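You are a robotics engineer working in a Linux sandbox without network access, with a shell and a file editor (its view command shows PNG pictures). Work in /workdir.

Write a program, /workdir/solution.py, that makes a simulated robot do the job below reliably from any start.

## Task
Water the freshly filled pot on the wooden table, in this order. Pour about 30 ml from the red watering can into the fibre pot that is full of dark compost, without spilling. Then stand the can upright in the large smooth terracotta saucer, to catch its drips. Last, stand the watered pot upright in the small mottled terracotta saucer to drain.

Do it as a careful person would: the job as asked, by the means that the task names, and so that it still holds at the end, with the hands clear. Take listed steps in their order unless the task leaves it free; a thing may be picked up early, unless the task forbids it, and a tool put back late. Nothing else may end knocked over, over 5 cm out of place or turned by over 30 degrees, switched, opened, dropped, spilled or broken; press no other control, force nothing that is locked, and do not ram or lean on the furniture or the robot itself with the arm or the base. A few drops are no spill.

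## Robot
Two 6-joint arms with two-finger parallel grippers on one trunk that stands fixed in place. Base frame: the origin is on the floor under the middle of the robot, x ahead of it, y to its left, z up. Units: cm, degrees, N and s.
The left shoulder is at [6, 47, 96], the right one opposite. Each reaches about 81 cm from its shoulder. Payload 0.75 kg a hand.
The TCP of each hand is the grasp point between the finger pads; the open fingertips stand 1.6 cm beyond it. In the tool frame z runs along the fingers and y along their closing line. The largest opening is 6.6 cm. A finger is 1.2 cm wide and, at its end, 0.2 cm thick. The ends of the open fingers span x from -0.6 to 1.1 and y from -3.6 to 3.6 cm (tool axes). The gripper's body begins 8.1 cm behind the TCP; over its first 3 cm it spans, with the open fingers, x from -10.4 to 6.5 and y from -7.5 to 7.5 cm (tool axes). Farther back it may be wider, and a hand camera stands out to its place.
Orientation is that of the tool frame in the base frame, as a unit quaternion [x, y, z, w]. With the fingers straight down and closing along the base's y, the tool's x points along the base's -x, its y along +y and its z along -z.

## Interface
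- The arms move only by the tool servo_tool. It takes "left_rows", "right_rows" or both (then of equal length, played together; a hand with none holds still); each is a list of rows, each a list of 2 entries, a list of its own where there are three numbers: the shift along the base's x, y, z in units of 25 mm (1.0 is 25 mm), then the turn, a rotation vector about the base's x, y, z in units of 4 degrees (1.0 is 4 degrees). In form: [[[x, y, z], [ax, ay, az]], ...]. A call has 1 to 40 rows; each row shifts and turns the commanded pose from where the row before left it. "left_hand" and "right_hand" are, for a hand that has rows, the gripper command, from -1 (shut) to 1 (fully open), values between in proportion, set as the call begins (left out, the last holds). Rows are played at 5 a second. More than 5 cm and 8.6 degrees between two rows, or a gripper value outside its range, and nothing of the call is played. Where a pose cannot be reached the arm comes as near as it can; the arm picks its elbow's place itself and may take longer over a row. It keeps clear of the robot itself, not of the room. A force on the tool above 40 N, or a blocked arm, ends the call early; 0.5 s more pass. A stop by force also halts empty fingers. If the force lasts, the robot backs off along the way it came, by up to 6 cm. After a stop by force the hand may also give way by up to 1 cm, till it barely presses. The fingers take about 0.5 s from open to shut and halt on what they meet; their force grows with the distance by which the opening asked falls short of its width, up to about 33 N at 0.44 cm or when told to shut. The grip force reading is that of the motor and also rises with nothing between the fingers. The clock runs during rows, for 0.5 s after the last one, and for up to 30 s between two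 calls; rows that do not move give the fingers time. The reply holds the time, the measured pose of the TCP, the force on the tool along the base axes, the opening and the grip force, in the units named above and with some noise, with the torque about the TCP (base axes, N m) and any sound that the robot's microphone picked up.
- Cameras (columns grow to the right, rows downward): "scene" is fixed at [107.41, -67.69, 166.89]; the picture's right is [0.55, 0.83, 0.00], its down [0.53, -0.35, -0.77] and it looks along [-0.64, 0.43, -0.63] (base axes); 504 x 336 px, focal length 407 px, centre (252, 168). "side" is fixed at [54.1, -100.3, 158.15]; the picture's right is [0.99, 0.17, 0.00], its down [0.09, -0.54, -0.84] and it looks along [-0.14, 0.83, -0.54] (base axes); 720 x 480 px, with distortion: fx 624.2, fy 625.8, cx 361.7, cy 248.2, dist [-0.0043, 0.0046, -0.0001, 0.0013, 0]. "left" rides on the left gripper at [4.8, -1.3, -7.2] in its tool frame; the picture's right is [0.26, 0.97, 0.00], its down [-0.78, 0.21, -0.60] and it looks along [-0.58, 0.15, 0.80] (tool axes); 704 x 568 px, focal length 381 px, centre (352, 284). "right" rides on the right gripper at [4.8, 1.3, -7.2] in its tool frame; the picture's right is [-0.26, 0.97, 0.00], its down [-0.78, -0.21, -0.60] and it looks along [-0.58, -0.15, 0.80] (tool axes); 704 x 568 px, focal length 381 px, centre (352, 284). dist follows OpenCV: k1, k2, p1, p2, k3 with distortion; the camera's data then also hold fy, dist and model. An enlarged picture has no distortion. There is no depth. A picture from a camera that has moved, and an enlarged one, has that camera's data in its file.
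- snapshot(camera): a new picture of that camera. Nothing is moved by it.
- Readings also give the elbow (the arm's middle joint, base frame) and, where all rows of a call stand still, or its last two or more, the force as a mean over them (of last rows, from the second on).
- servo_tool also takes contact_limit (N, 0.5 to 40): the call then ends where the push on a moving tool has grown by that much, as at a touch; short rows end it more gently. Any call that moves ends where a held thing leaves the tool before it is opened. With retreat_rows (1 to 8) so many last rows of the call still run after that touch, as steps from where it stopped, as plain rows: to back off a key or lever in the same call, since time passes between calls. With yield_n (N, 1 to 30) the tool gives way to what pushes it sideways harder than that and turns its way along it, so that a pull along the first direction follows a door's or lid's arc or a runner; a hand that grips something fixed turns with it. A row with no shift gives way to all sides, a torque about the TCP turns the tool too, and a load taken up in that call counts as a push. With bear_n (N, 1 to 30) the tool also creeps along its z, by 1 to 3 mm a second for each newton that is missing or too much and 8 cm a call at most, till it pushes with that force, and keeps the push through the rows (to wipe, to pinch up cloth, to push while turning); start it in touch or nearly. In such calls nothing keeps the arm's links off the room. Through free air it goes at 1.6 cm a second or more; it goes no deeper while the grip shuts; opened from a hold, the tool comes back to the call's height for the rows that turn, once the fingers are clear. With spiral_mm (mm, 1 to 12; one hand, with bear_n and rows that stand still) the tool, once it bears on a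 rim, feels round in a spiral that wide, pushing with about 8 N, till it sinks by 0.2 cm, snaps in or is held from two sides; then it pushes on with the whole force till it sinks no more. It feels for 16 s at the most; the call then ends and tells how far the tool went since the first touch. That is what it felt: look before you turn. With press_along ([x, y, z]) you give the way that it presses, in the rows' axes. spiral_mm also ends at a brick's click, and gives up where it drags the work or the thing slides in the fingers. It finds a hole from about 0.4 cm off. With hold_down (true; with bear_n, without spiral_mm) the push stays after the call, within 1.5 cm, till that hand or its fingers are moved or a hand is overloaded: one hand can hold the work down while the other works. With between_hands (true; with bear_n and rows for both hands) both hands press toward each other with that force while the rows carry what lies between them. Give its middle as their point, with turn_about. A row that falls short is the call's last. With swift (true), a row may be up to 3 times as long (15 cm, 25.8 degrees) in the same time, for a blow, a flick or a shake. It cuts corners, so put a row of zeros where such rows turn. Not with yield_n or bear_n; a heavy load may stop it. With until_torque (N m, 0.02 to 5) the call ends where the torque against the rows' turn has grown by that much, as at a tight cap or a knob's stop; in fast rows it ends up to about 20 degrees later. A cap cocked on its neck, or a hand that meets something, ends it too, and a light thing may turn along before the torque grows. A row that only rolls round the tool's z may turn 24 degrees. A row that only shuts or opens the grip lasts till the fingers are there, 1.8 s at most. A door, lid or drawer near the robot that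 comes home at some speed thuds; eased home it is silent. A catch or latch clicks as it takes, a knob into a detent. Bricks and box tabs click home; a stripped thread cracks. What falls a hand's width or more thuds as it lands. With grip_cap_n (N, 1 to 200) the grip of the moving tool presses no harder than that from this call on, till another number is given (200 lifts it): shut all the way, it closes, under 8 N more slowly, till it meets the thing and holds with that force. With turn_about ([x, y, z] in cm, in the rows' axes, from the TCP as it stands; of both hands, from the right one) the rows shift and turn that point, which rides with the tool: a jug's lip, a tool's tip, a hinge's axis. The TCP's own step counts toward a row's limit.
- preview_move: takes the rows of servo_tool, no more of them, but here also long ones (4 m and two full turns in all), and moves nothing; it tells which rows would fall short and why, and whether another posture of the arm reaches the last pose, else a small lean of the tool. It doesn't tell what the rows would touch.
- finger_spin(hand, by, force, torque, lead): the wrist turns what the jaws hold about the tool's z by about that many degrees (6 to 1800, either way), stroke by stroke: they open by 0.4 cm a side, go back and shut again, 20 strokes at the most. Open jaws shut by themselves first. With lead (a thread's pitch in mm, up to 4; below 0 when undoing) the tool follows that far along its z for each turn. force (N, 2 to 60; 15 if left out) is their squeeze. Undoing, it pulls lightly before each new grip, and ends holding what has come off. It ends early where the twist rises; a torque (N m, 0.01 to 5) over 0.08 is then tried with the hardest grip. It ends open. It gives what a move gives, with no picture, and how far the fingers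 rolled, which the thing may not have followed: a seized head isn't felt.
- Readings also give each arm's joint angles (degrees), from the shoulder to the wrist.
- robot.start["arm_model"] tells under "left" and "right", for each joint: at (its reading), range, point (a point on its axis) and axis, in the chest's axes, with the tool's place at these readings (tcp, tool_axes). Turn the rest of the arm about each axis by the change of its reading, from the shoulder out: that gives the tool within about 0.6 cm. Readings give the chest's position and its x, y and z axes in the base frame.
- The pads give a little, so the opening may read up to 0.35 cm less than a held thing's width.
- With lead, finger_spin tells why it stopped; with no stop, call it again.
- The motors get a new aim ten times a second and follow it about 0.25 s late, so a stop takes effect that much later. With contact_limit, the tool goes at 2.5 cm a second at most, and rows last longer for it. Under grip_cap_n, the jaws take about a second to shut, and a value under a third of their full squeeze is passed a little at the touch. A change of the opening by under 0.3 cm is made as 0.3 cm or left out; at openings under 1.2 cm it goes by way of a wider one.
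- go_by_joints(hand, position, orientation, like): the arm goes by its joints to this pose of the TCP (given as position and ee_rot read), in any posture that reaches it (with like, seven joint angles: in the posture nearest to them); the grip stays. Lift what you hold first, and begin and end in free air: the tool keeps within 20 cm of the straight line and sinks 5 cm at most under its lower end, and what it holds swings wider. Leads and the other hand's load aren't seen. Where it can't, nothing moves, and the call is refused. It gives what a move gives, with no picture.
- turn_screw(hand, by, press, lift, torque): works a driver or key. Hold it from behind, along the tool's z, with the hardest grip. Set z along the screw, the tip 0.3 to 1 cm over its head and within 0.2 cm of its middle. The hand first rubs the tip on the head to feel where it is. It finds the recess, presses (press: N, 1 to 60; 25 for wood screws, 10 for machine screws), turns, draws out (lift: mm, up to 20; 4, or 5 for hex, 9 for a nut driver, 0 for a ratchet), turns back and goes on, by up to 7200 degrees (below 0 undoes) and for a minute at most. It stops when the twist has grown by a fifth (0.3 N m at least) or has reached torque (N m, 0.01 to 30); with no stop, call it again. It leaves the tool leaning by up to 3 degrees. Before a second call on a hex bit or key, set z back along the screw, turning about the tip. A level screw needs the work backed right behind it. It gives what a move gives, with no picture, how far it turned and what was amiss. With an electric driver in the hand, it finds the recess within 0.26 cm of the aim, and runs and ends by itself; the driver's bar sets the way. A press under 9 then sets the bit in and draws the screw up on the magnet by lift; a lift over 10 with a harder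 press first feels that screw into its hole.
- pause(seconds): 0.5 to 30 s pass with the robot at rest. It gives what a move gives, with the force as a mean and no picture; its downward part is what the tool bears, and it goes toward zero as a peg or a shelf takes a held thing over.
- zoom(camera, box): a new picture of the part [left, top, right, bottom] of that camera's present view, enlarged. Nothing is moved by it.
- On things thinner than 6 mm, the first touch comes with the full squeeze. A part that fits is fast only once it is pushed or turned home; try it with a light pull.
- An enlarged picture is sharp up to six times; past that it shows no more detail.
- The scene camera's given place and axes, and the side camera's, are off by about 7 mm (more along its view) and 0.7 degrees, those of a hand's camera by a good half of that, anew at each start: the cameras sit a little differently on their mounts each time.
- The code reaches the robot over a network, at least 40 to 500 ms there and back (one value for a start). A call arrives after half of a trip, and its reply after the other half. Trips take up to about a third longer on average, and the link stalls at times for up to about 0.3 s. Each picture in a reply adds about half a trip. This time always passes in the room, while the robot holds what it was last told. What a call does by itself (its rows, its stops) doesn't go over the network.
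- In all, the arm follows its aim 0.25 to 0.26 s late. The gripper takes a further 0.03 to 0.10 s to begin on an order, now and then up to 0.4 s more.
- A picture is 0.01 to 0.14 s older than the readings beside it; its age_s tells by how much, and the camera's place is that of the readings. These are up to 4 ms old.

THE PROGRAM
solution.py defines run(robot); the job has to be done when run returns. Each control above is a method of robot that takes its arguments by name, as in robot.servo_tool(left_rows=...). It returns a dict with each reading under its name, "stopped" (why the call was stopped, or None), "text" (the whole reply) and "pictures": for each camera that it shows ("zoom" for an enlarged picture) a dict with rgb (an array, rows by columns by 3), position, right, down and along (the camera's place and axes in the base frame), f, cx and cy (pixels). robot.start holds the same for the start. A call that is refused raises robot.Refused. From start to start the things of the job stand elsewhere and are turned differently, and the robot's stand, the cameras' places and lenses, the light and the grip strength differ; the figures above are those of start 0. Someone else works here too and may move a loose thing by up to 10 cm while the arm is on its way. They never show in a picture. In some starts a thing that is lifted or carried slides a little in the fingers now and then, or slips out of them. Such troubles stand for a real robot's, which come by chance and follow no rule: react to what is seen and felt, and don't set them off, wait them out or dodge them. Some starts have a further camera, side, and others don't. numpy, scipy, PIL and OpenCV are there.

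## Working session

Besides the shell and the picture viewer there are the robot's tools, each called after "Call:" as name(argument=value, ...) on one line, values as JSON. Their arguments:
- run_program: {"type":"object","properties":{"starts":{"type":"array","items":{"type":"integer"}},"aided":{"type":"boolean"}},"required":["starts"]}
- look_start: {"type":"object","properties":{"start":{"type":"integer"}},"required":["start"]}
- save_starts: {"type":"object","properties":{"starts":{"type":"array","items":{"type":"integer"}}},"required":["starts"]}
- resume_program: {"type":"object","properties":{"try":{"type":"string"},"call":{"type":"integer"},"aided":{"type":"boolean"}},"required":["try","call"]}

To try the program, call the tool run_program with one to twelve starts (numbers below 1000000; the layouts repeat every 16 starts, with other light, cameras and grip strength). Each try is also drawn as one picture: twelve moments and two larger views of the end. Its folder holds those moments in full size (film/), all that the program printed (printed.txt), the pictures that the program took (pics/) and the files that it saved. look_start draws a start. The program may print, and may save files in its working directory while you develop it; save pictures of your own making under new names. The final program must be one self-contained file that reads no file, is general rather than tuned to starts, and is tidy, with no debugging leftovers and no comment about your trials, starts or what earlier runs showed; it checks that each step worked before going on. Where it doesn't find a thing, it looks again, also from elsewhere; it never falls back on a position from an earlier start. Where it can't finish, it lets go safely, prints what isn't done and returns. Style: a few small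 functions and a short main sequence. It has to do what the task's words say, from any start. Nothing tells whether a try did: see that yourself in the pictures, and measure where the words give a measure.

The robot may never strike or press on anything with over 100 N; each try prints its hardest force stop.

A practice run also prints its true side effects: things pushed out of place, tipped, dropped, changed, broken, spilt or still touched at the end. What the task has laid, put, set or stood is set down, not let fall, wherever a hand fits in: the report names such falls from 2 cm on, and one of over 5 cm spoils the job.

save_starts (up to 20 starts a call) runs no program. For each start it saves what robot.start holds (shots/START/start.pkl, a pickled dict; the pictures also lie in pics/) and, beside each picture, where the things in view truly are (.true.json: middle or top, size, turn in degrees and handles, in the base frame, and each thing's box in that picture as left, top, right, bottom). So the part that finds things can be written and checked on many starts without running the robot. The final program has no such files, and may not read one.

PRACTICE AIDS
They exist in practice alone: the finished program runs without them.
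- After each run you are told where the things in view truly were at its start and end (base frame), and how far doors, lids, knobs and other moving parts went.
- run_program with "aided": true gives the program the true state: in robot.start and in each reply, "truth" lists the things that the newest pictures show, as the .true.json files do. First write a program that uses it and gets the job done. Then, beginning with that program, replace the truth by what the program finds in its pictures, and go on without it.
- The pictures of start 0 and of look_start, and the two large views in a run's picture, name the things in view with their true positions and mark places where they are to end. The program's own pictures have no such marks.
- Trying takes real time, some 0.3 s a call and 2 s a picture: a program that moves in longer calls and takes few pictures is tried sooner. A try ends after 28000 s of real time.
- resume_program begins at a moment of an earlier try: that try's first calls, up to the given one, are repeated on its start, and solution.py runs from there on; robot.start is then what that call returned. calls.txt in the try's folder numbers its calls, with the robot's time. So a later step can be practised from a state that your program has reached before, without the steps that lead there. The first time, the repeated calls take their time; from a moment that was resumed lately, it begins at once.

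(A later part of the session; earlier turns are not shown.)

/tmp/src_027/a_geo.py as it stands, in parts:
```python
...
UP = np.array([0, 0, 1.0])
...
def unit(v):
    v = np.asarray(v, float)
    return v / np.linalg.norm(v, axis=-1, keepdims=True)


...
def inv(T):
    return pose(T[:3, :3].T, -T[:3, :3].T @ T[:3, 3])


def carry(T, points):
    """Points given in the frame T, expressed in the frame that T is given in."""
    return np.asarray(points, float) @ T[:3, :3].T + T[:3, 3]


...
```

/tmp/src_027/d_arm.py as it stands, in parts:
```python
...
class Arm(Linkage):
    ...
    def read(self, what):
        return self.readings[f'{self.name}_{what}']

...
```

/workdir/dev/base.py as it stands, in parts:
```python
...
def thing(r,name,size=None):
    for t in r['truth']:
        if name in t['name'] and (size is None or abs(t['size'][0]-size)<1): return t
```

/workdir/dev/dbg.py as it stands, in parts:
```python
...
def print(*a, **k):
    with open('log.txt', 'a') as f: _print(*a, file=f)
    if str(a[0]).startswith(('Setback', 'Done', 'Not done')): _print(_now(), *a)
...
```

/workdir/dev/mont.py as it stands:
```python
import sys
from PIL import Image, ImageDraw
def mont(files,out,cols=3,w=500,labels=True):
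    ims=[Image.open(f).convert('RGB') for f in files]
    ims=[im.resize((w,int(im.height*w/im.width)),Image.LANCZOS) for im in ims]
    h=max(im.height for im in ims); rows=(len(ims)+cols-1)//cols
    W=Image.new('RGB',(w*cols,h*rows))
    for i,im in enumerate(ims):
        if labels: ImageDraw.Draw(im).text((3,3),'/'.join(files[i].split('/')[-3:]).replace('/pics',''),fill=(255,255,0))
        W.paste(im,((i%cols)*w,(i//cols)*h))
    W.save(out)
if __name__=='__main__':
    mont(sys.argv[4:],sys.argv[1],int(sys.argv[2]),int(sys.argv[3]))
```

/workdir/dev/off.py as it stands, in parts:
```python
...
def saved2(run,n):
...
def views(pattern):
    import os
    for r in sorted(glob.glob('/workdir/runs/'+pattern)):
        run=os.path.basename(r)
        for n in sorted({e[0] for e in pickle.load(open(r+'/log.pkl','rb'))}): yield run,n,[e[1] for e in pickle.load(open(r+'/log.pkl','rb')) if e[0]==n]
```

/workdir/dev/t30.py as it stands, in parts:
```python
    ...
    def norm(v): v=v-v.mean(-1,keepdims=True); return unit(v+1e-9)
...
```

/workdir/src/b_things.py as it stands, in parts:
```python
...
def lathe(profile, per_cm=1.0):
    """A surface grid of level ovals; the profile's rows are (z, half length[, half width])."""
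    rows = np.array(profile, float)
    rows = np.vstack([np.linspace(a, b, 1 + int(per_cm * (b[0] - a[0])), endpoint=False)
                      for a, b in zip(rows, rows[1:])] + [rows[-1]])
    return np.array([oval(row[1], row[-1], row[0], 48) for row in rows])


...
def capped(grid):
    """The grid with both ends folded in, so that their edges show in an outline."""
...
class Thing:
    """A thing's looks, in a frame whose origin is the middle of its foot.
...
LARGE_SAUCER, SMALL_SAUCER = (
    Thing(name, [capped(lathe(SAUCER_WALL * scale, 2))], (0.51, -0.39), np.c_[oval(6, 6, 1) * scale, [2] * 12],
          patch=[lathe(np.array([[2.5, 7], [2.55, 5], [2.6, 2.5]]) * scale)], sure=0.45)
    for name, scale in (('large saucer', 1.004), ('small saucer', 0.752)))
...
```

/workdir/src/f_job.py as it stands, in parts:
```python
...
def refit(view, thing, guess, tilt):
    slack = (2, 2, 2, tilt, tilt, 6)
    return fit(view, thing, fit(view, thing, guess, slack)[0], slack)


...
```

View /workdir/my/a.png

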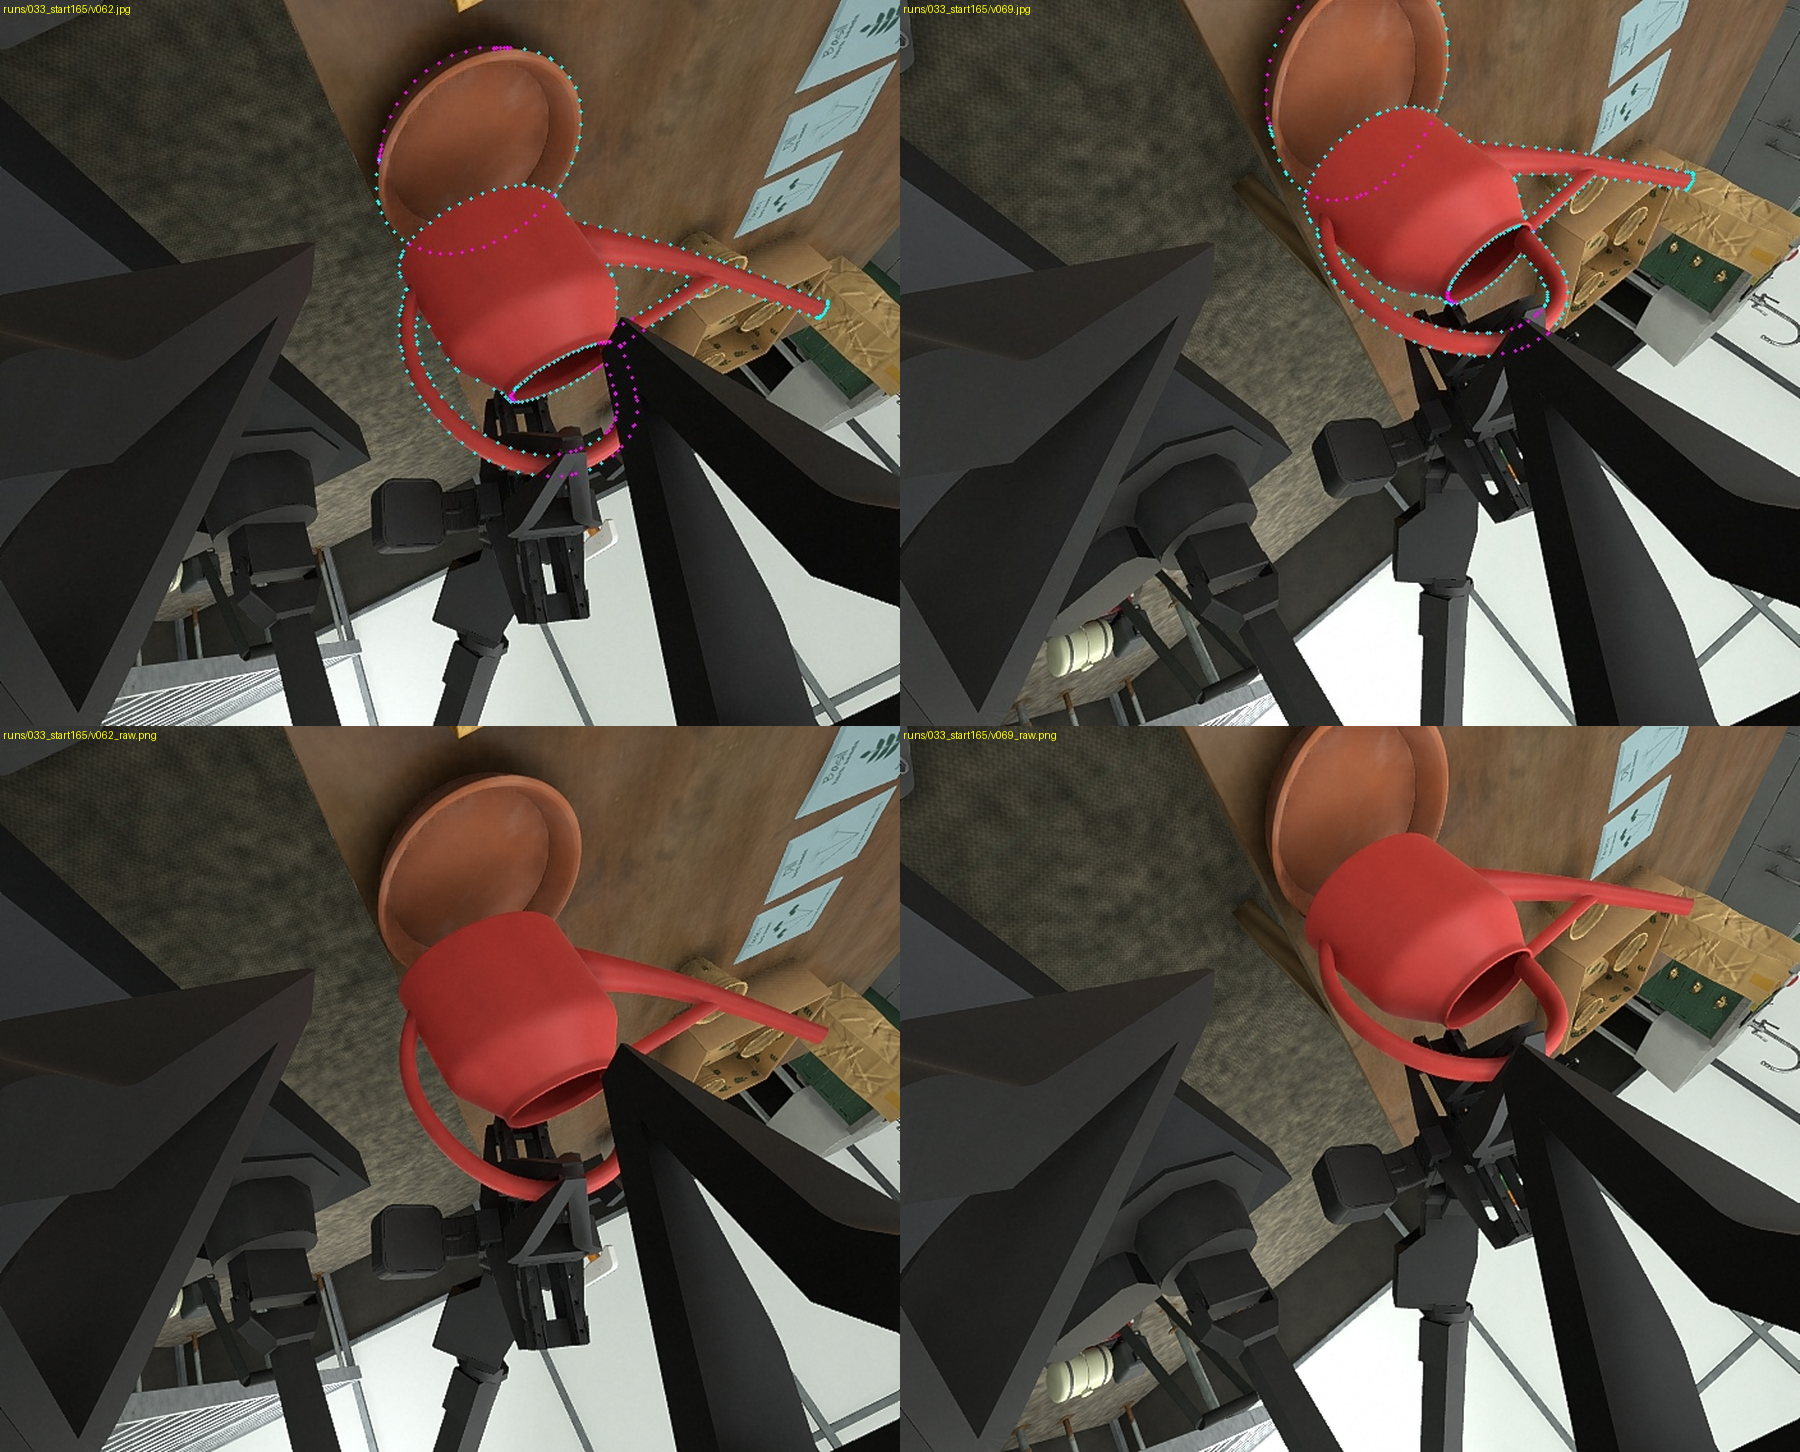

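```bash
cd /workdir; cat dev/off.py; cat dev/t46.py; cat dev/t9.py
```

```text
import sys,json,glob,pickle,time
from PIL import Image
exec(''.join(open(f).read() for f in sorted(glob.glob('/workdir/src/*.py'))))
np.set_printoptions(suppress=True,linewidth=200,precision=2)
def load(f):
    p=json.load(open(f[:-4]+'.json')); p['position']=np.array(p['position']); p['rgb']=np.array(Image.open(f).convert('RGB')); return p
def truth_poses(tr):
    out={}
    for t in tr:
        c=np.array(t['centre']); n=t['name']
        if 'watering' in n: out[CAN]=shift(*c-[0,0,8.3])@turn(z=t['yaw']+180)@shift(-4.35)
        if 'filled' in n: out[POT]=shift(*c-[0,0,2.97])
        if 'saucer' in n: out[LARGE_SAUCER if t['size'][0]>13 else SMALL_SAUCER]=shift(c[0],c[1],85)
    return out
def start_truth(i):
    out={}
    for cam in ('scene','side'):
        tr=json.load(open(f'/workdir/shots/{i%16}/pics/000_{cam}.true.json')); out.update(truth_poses(tr if isinstance(tr,list) else tr['things']))
    return out
def show(T): return f"{T[:3,3].round(2)} ypr {Rotation.from_matrix(T[:3,:3]).as_euler('ZYX',degrees=True).round(1)}"
def draw(im,view,thing,T,col=(0,255,255)):
    for where,layer in contours(view,thing,T):
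        X,o=where(T); u,n=on_picture(view,X,o); d,ok=edge_offsets(layer,u,n,3)
        for a,k in zip(u,ok&(abs(d)<1.5)): cv2.circle(im,tuple((a-.5).round().astype(int)),1,col if k else (255,0,255),-1)
    return im
def saved(run,n):
    p=pickle.load(open(f'/workdir/runs/{run}/v{n:03d}.pkl','rb')); p['rgb']=np.array(Image.open(f'/workdir/runs/{run}/v{n:03d}_raw.png').convert('RGB')); v=View(p)
    L=[e for e in pickle.load(open(f'/workdir/runs/{run}/log.pkl','rb')) if e[0]==n]; v.eye=L[0][4]; v.raw=p['rgb']
    by={t.name:t for t in (CAN,POT,LARGE_SAUCER,SMALL_SAUCER)}
    return v,{by[e[1]]:(e[2],e[3]) for e in L}
CAMS=pickle.load(open('/workdir/dev/cam.pkl','rb'))
BY={t.name:t for t in (CAN,POT,LARGE_SAUCER,SMALL_SAUCER)}
def saved2(run,n):
    v,d=saved(run,n); p=pickle.load(open(f'/workdir/runs/{run}/v{n:03d}.pkl','rb'))
    import os
    if os.path.exists(f'/workdir/runs/{run}/v{n:03d}_hid.png'):
        v.hidden=cv2.imread(f'/workdir/runs/{run}/v{n:03d}_hid.png',0)>0
    elif abs(v.f-381)<25 and v.shape==(568,704):
        best=None
        for side in CAMS:
            tool=pose(v.axes.T,np.array(p['position']))@inv(CAMS[side])
            for w in (6.6,3.8,5.0):
                if (w==5.0)!=(list(d)==[SMALL_SAUCER]): continue
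                g=[(FINGER+[0,w/2,0])*[1,s,1] for s in (1,-1)]; m=v.cover(g,tool)>0; band=(cv2.dilate(np.uint8(m),np.ones((25,25)))>0); inn=m&~(cv2.erode(np.uint8(m),np.ones((25,25)))>0)
                sc=v.light[band&~m].mean()-v.light[inn].mean()
                if w==5.0: m=v.cover(g+[carry(inv(shift(-.2,0,3.6)@turn(y=132)),POT.grids[0])],tool)>0
                if best is None or sc>best[0]: best=(sc,m)
        v.hidden=best[1]
    return v,d
def views(pattern):
    import os
    for r in sorted(glob.glob('/workdir/runs/'+pattern)):
        run=os.path.basename(r)
        for n in sorted({e[0] for e in pickle.load(open(r+'/log.pkl','rb'))}): yield run,n,[e[1] for e in pickle.load(open(r+'/log.pkl','rb')) if e[0]==n]
exec(open('/workdir/dev/off.py').read())
ims=[]
for a in sys.argv[1:]:
    run,n=a.split(':'); v,d=saved2(run,int(n))
    im=v.raw[...,::-1].copy()
    for th,(g,T) in d.items():
        T=locate(v,th,T); ppc=v.f/max(np.linalg.norm(carry(T,th.middle)-v.eye),8); tol=max(1.2,.08*ppc)
        for where,layer in contours(v,th,T):
            X,o=where(T); u,nn=on_picture(v,X,o); dd,ok=edge_offsets(layer,u,nn,max(3,round(.15*ppc)))
            for p,k,c in zip(u,ok&(abs(dd)<tol),ok): cv2.circle(im,tuple(np.clip(p,-9,999).round().astype(int).tolist()),2,(255,255,0) if k else (0,255,255) if c else (255,0,255),-1)
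    ims.append(cv2.resize(im,(704,568)))
while len(ims)%2: ims.append(ims[0]*0)
cv2.imwrite('my/a.png',np.vstack([np.hstack(ims[i:i+2]) for i in range(0,len(ims),2)]))
exec(open('dev/off.py').read())
for i in range(20):
  tr=start_truth(i)
  for cam in ('scene','side'):
    v=View(load(f'shots/{i}/pics/000_{cam}.png')); s=f'{i} {cam:5}'; t0=time.time()
    for th in (CAN,POT,LARGE_SAUCER,SMALL_SAUCER):
        g=guesses(v,th); r=[fit(v,th,T,(3,3,.3,.7,.7,20)) for T in g]
        s+=' | '+' '.join('%.1f(%.2f)'%(distance(T,tr[th]),sc) for T,sc in r)
        if th is CAN and r: s+=' a%.0f'%((heading(max(r,key=lambda x:x[1])[0])-heading(tr[th])+180)%360-180)
    print(s,'%.1fs'%(time.time()-t0))
```

```bash
cd /workdir; cat > dev/t50.py <<'E'
exec(open('/workdir/dev/off.py').read())
import copy
def variant(th,scale,wall):
    t=Thing(th.name,[capped(lathe(np.array(wall)*scale,2))],th.tint,th.balls,patch=th.patch,sure=th.sure); return t
W={'rimA':[[2.2,7.3],[2.3,7.35],[2.55,7.5],[2.72,7.45],[2.8,7.3]],'rimB':[[2.45,7.42],[2.55,7.5],[2.72,7.45],[2.8,7.3]],'rimC':[[2.55,7.45],[2.62,7.5],[2.72,7.45],[2.8,7.3]]}
VAR={k:{LARGE_SAUCER:variant(LARGE_SAUCER,1.004,w),SMALL_SAUCER:variant(SMALL_SAUCER,.752,w)} for k,w in W.items()}
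res=collections.defaultdict(list)
for pat in sys.argv[1:]:
  for run,n,names in views(pat):
    if not any('saucer' in x for x in names): continue
    v,d=saved2(run,n)
    for th in (LARGE_SAUCER,SMALL_SAUCER):
        if th not in d: continue
        g,T=d[th]; T0,s0=refit(v,th,T,1.5); line=f'{run} {n} {th.name[:5]} {s0:.2f}'; res[th.name,'now'].append((s0,0,0,0))
        for k in W:
            T1,s1=refit(v,VAR[k][th],T,1.5); e=(inv(T0)@T1)[:3,3]; ray=unit(carry(inv(T0),v.eye)*[1,1,0]); e=np.array([e@ray,e@np.cross(UP,ray),e[2]])
            res[th.name,k].append((s1,*e)); line+=f' | {s1:.2f} {e}'
        if s0<.62: print(line)
for k,r in sorted(res.items()):
    r=np.array(r); print(k,len(r),'score mean %.2f p5 %.2f min %.2f'%(r[:,0].mean(),np.percentile(r[:,0],5),r[:,0].min()),r[:,1:].mean(0),r[:,1:].std(0))
E
python3 dev/t50.py '033*' '028*'
```

```text
033_start161 62 large 0.61 | 0.47 [-0.01  0.01  0.02] | 0.50 [-0.04  0.01  0.02] | 0.52 [-0.04  0.01 -0.02]
033_start162 69 large 0.61 | 0.56 [0.08 0.05 0.18] | 0.63 [0.1  0.06 0.22] | 0.59 [0.06 0.06 0.15]
033_start165 62 large 0.46 | 0.63 [-0.01 -0.   -0.  ] | 0.67 [-0.03 -0.01 -0.01] | 0.67 [-0.01 -0.    0.01]
033_start167 57 large 0.55 | 0.49 [ 0.01 -0.    0.01] | 0.51 [-0.02 -0.    0.  ] | 0.51 [-0.01 -0.01 -0.02]
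033_start167 58 large 0.47 | 0.40 [0.04 0.01 0.08] | 0.45 [-0.02  0.02  0.03] | 0.44 [0.04 0.   0.04]
033_start167 60 large 0.51 | 0.34 [ 0.33 -0.12  0.08] | 0.45 [-0.06  0.   -0.01] | 0.48 [-0.03  0.   -0.01]
033_start171 67 large 0.60 | 0.60 [ 1.33 -0.26  0.88] | 0.63 [ 1.37 -0.24  0.87] | 0.00 [ 1.44 -0.18  0.79]
028_start123 69 large 0.62 | 0.64 [0.03 0.   0.02] | 0.68 [0.03 0.01 0.02] | 0.70 [0.05 0.   0.01]
028_start123 71 large 0.53 | 0.61 [ 0.06 -0.    0.03] | 0.55 [ 0.04 -0.   -0.01] | 0.54 [-0.01 -0.   -0.02]
028_start130 66 large 0.59 | 0.62 [ 0.06 -0.01  0.06] | 0.64 [ 0.04 -0.    0.06] | 0.65 [ 0.01 -0.    0.03]
('large saucer', 'now') 106 score mean 0.78 p5 0.59 min 0.46 [0. 0. 0.] [0. 0. 0.]
('large saucer', 'rimA') 106 score mean 0.58 p5 0.45 min 0.00 [ 0.08 -0.01  0.04] [0.32 0.09 0.23]
('large saucer', 'rimB') 106 score mean 0.59 p5 0.44 min 0.00 [ 0.09 -0.01  0.1 ] [0.39 0.11 0.25]
('large saucer', 'rimC') 106 score mean 0.57 p5 0.00 min 0.00 [0.05 0.   0.04] [0.29 0.05 0.17]
('small saucer', 'now') 72 score mean 0.81 p5 0.66 min 0.63 [0. 0. 0.] [0. 0. 0.]
('small saucer', 'rimA') 72 score mean 0.73 p5 0.60 min 0.50 [-0.03  0.   -0.  ] [0.02 0.01 0.02]
('small saucer', 'rimB') 72 score mean 0.74 p5 0.61 min 0.58 [-0.04  0.    0.01] [0.02 0.01 0.02]
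('small saucer', 'rimC') 72 score mean 0.74 p5 0.61 min 0.58 [-0.04  0.   -0.  ] [0.02 0.01 0.02]
```

```bash
cd /workdir; python3 dev/t46.py 033_start167:57 033_start167:58 033_start171:67 033_start161:62 033_start171:63 033_start162:69; grep -A22 "find large" runs/033_start171/log.txt | tail -24 | cut -c1-150
```

```text
--
 157.6 find large saucer [ 34.24 -17.32] 0 [0.85, 0.55, 0.37, 0.5, 0.29, 0.78]
 157.6 plan_seat [ 34.24 -17.32  85.8 ] ypr [122.   0.   0.] q [  50.  -13.  145. -152.   45.   90.]
 170.5 watch [-42.  14.  88. 135. -48.   2.] eye [ 17. -21.  20.]
 170.5   see#61 waterin [ 35.33 -17.64  92.04] ypr [122.    3.3   0.8] 0.89/18 off 2.2 d 140 L
 170.5   see#62 waterin [ 35.72 -18.68  89.69] ypr [122.    4.3   1.2] 0.96/18 off 2.0 d 148 L
 170.5 misreading [-1.26 -0.72  0.81] ypr [-0.2  8.9 -0.1] bias [-0.01 -0.   -0.14] ypr [-0.1  5.  -1.1]
 170.5   see#63 waterin [ 36.75 -19.08  91.83] ypr [128.9   2.6   8.6] 0.90/18 off 1.8 d 31 L
 170.5   see#63 large s [ 38.7  -19.59  87.24] ypr [ 5.6  7.5 -2.9] 0.71/42 off 4.2 d 33 L
 170.5 aim load in target [1.7  1.8  4.36] ypr [0.1 3.8 1. ]
 177.4 bring err [-0.05  0.01  0.11  0.2   0.08  0.24] width 0.75
 177.4   see#64 waterin [ 39.14 -19.26  91.11] ypr [128.4  -1.5   7.9] 0.91/15 off 0.5 d 30 T
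 177.4   see#64 large s [ 38.82 -19.7   87.11] ypr [ 5.6  7.  -3.1] 0.68/15 off 0.2 d 33 T
 177.4 aim load in target [0.23 0.01 4.04] ypr [-0.  -0.3  0.4]
 180.8 bring err [ 0.05  0.03  0.1   0.14 -0.12  0.16] width 0.75
 180.8   see#65 waterin [ 38.76 -19.24  89.01] ypr [128.7  -1.5   7.4] 0.91/15 off 0.4 d 31 T
 180.8   see#65 large s [ 38.76 -19.66  87.17] ypr [ 5.6  7.1 -3.1] 0.70/15 off 0.1 d 33 T
 180.8 aim load in target [ 0.36 -0.02  1.84] ypr [ 0.  -0.3 -0.1]
 183.7 bring err [ 0.03 -0.   -0.02 -0.09 -0.19  0.09] width 0.75
 183.7   see#66 waterin [ 39.04 -19.52  88.89] ypr [128.9  -1.1   7.4] 0.93/15 off 0.1 d 31 T
 183.7   see#66 large s [ 38.82 -19.62  87.16] ypr [ 5.6  7.1 -3.1] 0.75/15 off 0.1 d 32 T
 183.7 aim load in target [-0.03  0.    1.75] ypr [-0.   0.2 -0.1]
 183.7 aim load in target [-0.03  0.    1.75] ypr [-0.   0.2 -0.1]
 197.5 set_down [ 36.69 -17.91  86.78] ypr [122.5  -8.5  -0.3]Traceback (most recent call last):
  File "/workdir/dev/t46.py", line 7, in <module>
    T=locate(v,th,T); ppc=v.f/max(np.linalg.norm(carry(T,th.middle)-v.eye),8); tol=max(1.2,.08*ppc)
  File "<string>", line 921, in locate
Setback: the large saucer does not show where it should
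```

View /workdir/my/a.png

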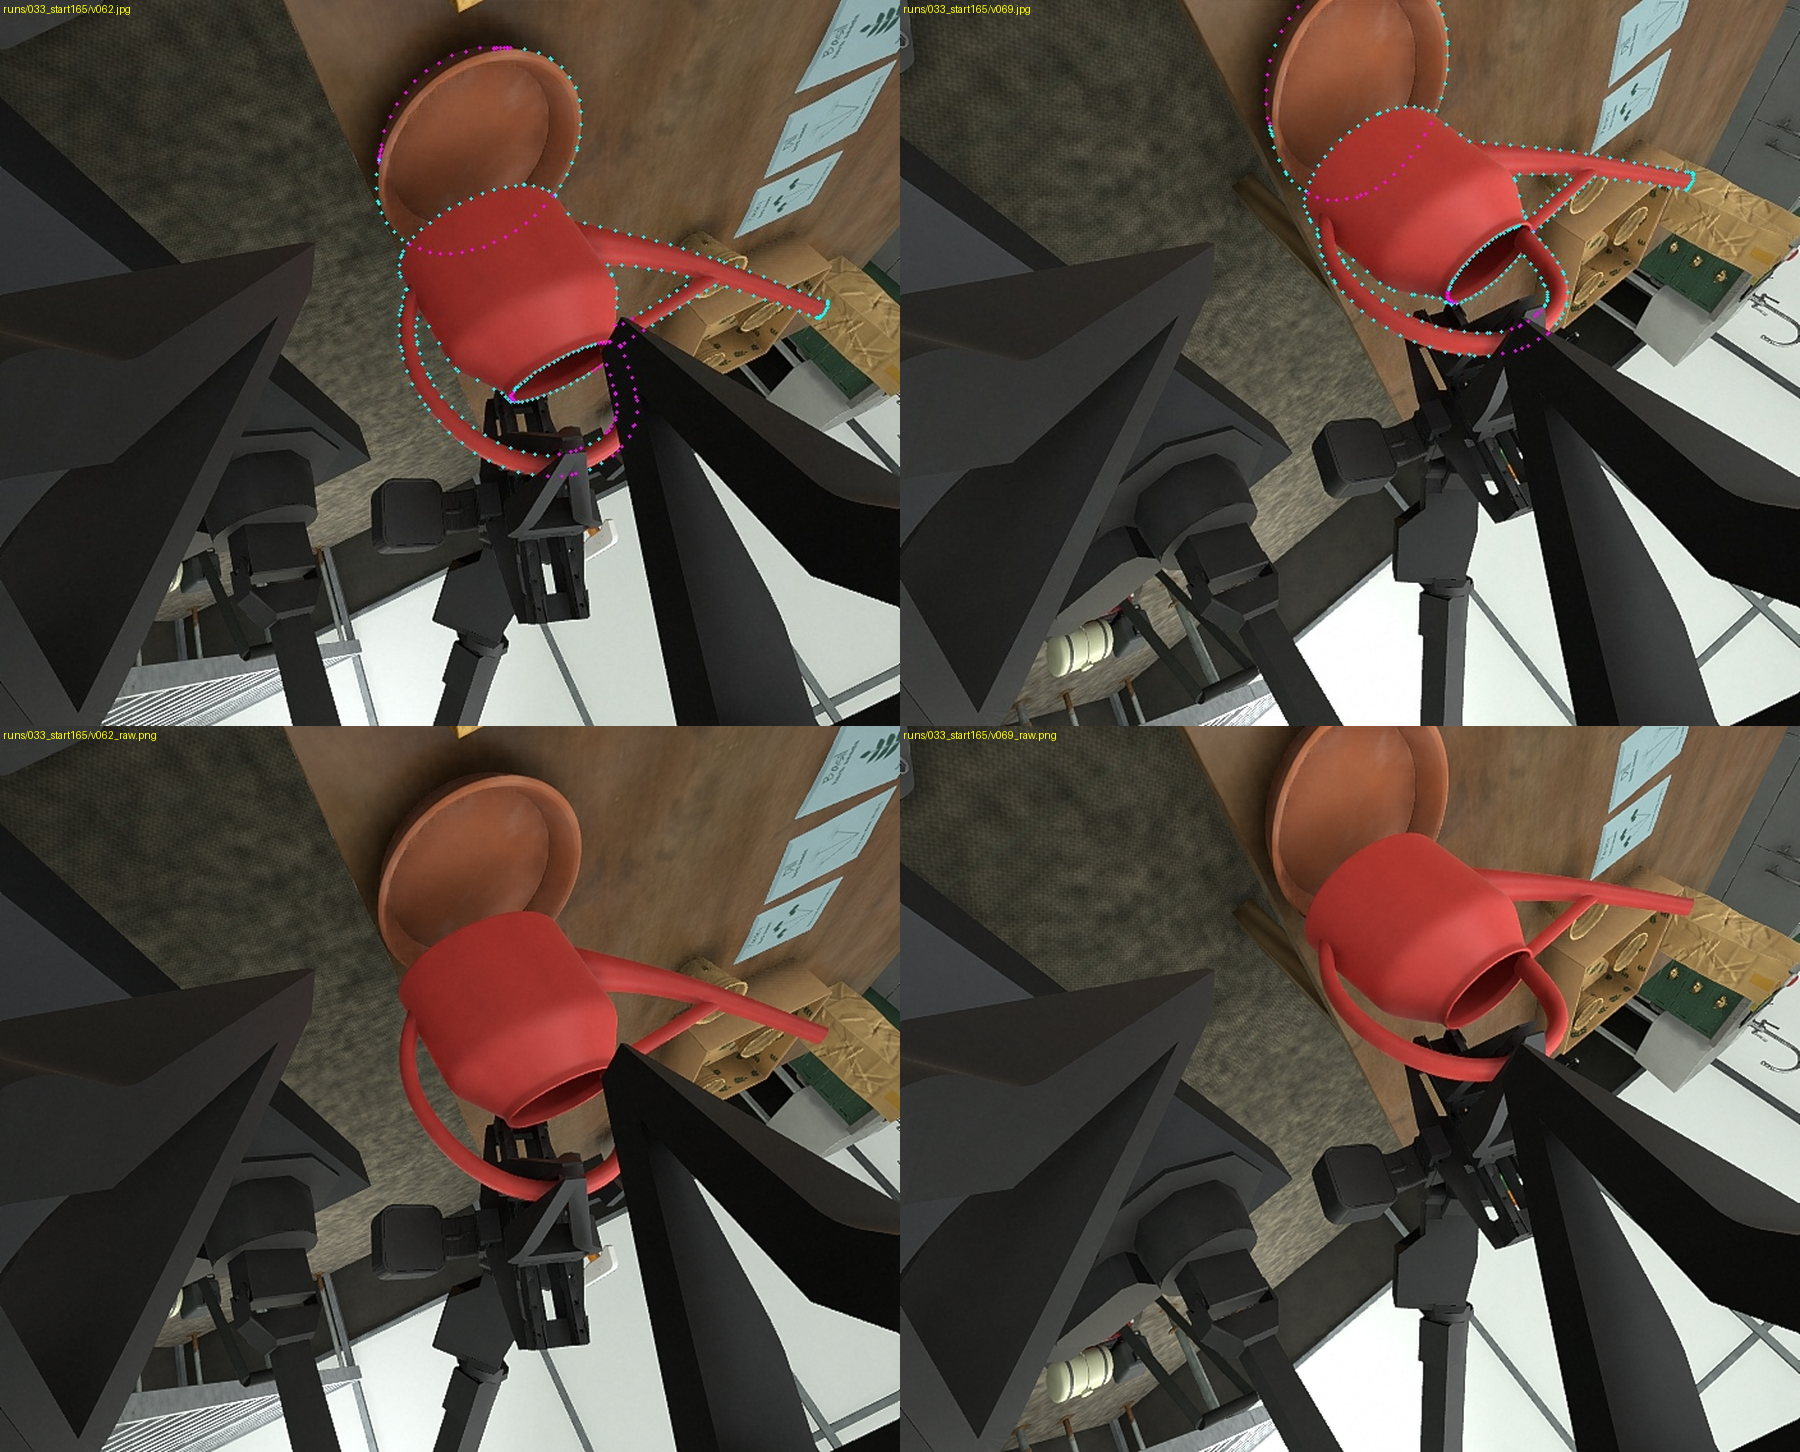

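```bash
cd /workdir; python3 dev/mont.py my/a.png 3 660 runs/033_start167/v057.jpg runs/033_start167/v058.jpg runs/033_start167/v060.jpg runs/033_start171/v067.jpg runs/033_start161/v062.jpg runs/033_start162/v069.jpg
```

```text
(no output)
```

View /workdir/my/a.png

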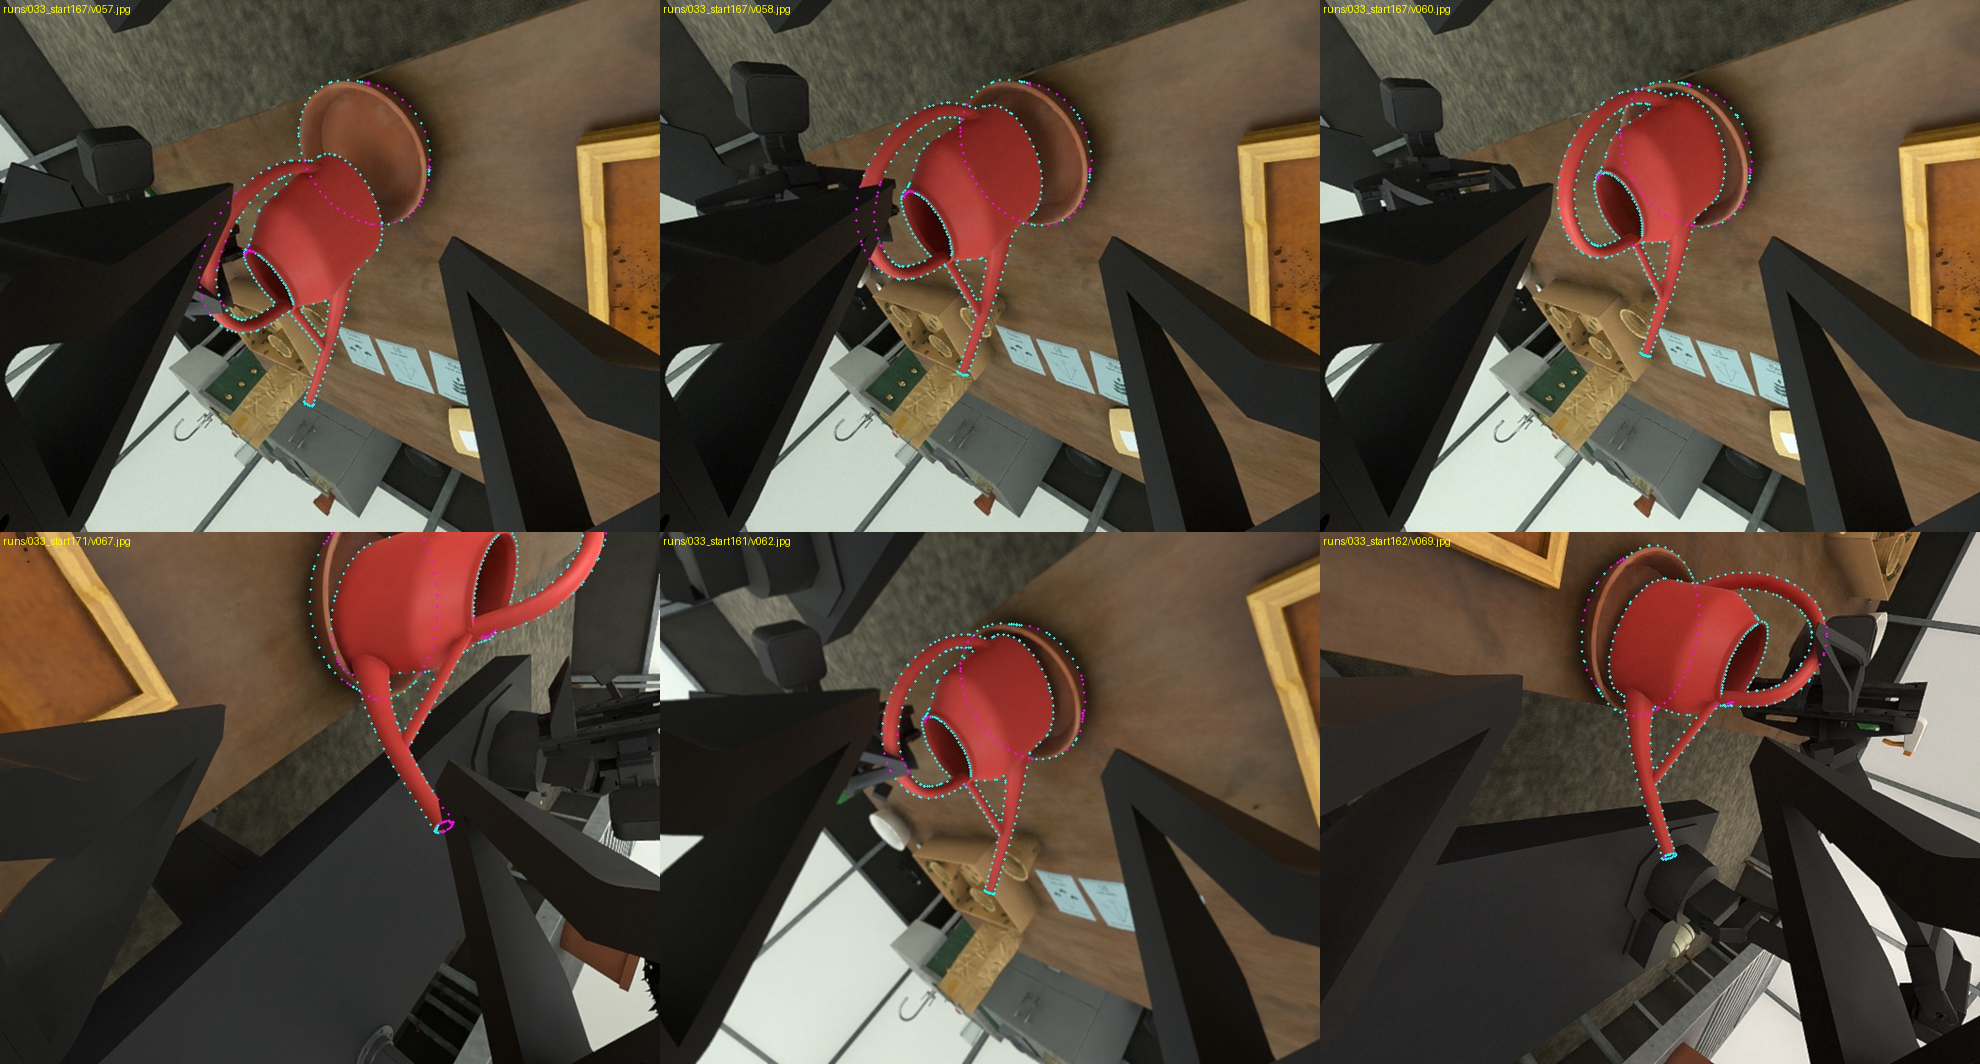

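```bash
cd /workdir; cat > dev/t50.py <<'E'
exec(open('/workdir/dev/off.py').read())
def variant(th,scale,wall):
    return Thing(th.name,[capped(lathe(np.array(wall)*scale,2))],th.tint,th.balls,patch=th.patch,sure=th.sure)
RIM={k:{LARGE_SAUCER:variant(LARGE_SAUCER,1.004,w),SMALL_SAUCER:variant(SMALL_SAUCER,.752,w)} for k,w in {'B':[[2.45,7.42],[2.55,7.5],[2.72,7.45],[2.8,7.3]]}.items()}
_c=contours; MODE=[None]
def contours(view,thing,T):
    base=_c(view,thing,T); m=MODE[0]
    if m is None: return base
    layer=base[0][1]; red=layer*0+np.log(view.rgb[...,0]+6); sc=thing.size[2]/2.86
    rim=functools.partial(outline,view,RIM['B'][thing])
    if m=='both': return base+[(rim,60*red)]
    if m=='rimred': return [(rim,60*red)]
    if m=='rimmix': return [(rim,layer+40*red)]
    if m=='rimmix2': return [(rim,layer+80*red)]
    if m=='bothmix': return base+[(rim,layer+60*red)]
MODES=['both','rimred','rimmix','rimmix2','bothmix']
res=collections.defaultdict(list)
for pat in sys.argv[1:]:
  for run,n,names in views(pat):
    if not any('saucer' in x for x in names): continue
    v,d=saved2(run,n)
    for th in (LARGE_SAUCER,SMALL_SAUCER):
        if th not in d: continue
        MODE[0]=None; g,T=d[th]; T0,s0=refit(v,th,T,1.5); line=f'{run} {n} {th.name[:5]} {s0:.2f}'; res[th.name,'now'].append((s0,0,0,0))
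        for k in MODES:
            MODE[0]=k; T1,s1=refit(v,th,T,1.5); e=(inv(T0)@T1)[:3,3]; ray=unit(carry(inv(T0),v.eye)*[1,1,0]); e=np.array([e@ray,e@np.cross(UP,ray),e[2]])
            res[th.name,k].append((s1,*e)); line+=f' | {s1:.2f} {np.linalg.norm(e):.2f}'
        if s0<.62: print(line)
for k,r in sorted(res.items()):
    r=np.array(r); print(k,len(r),'score mean %.2f p5 %.2f min %.2f'%(r[:,0].mean(),np.percentile(r[:,0],5),r[:,0].min()),r[:,1:].mean(0),r[:,1:].std(0))
E
python3 dev/t50.py '033*' '028*'
```

```text
033_start161 62 large 0.61 | 0.68 0.07 | 0.88 0.17 | 1.00 0.13 | 1.00 0.15 | 0.72 0.09
033_start162 69 large 0.61 | 0.74 0.36 | 1.00 0.32 | 1.00 0.39 | 1.00 0.37 | 0.74 0.38
033_start165 62 large 0.46 | 0.71 0.10 | 1.00 0.20 | 1.00 0.16 | 1.00 0.18 | 0.71 0.09
033_start167 57 large 0.55 | 0.73 0.02 | 0.95 0.18 | 1.00 0.12 | 1.00 0.14 | 0.76 0.05
033_start167 58 large 0.47 | 0.60 0.10 | 0.94 0.23 | 1.00 0.19 | 1.00 0.21 | 0.62 0.07
033_start167 60 large 0.51 | 0.67 0.21 | 0.97 0.17 | 1.00 0.14 | 1.00 0.15 | 0.75 0.20
033_start171 67 large 0.60 | 0.69 0.75 | 1.00 0.23 | 0.94 0.20 | 1.00 0.24 | 0.77 0.77
028_start123 69 large 0.62 | 0.77 0.11 | 1.00 0.04 | 1.00 0.03 | 1.00 0.03 | 0.76 0.10
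028_start123 71 large 0.53 | 0.67 0.02 | 0.97 0.15 | 1.00 0.10 | 1.00 0.12 | 0.70 0.02
028_start130 66 large 0.59 | 0.78 0.17 | 1.00 0.03 | 1.00 0.08 | 1.00 0.06 | 0.78 0.17
('large saucer', 'both') 106 score mean 0.78 p5 0.68 min 0.60 [0.15 0.01 0.1 ] [0.14 0.03 0.13]
('large saucer', 'bothmix') 106 score mean 0.81 p5 0.70 min 0.62 [0.15 0.   0.12] [0.14 0.03 0.11]
('large saucer', 'now') 106 score mean 0.78 p5 0.59 min 0.46 [0. 0. 0.] [0. 0. 0.]
('large saucer', 'rimmix') 106 score mean 0.99 p5 0.96 min 0.90 [-0.05  0.01  0.11] [0.12 0.05 0.14]
('large saucer', 'rimmix2') 106 score mean 0.99 p5 0.97 min 0.90 [-0.06  0.01  0.11] [0.12 0.05 0.14]
('large saucer', 'rimred') 106 score mean 0.92 p5 0.78 min 0.73 [-0.11  0.01  0.07] [0.12 0.04 0.13]
('small saucer', 'both') 72 score mean 0.69 p5 0.50 min 0.48 [-0.02 -0.    0.02] [0.04 0.01 0.03]
('small saucer', 'bothmix') 72 score mean 0.80 p5 0.68 min 0.55 [-0.02 -0.    0.02] [0.04 0.01 0.02]
('small saucer', 'now') 72 score mean 0.81 p5 0.66 min 0.63 [0. 0. 0.] [0. 0. 0.]
('small saucer', 'rimmix') 72 score mean 0.91 p5 0.74 min 0.72 [-0.06 -0.    0.02] [0.04 0.01 0.03]
('small saucer', 'rimmix2') 72 score mean 0.93 p5 0.75 min 0.65 [-0.07  0.    0.02] [0.04 0.01 0.03]
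('small saucer', 'rimred') 72 score mean 0.70 p5 0.29 min 0.00 [-0.01 -0.04  0.11] [0.22 0.12 0.27]
```

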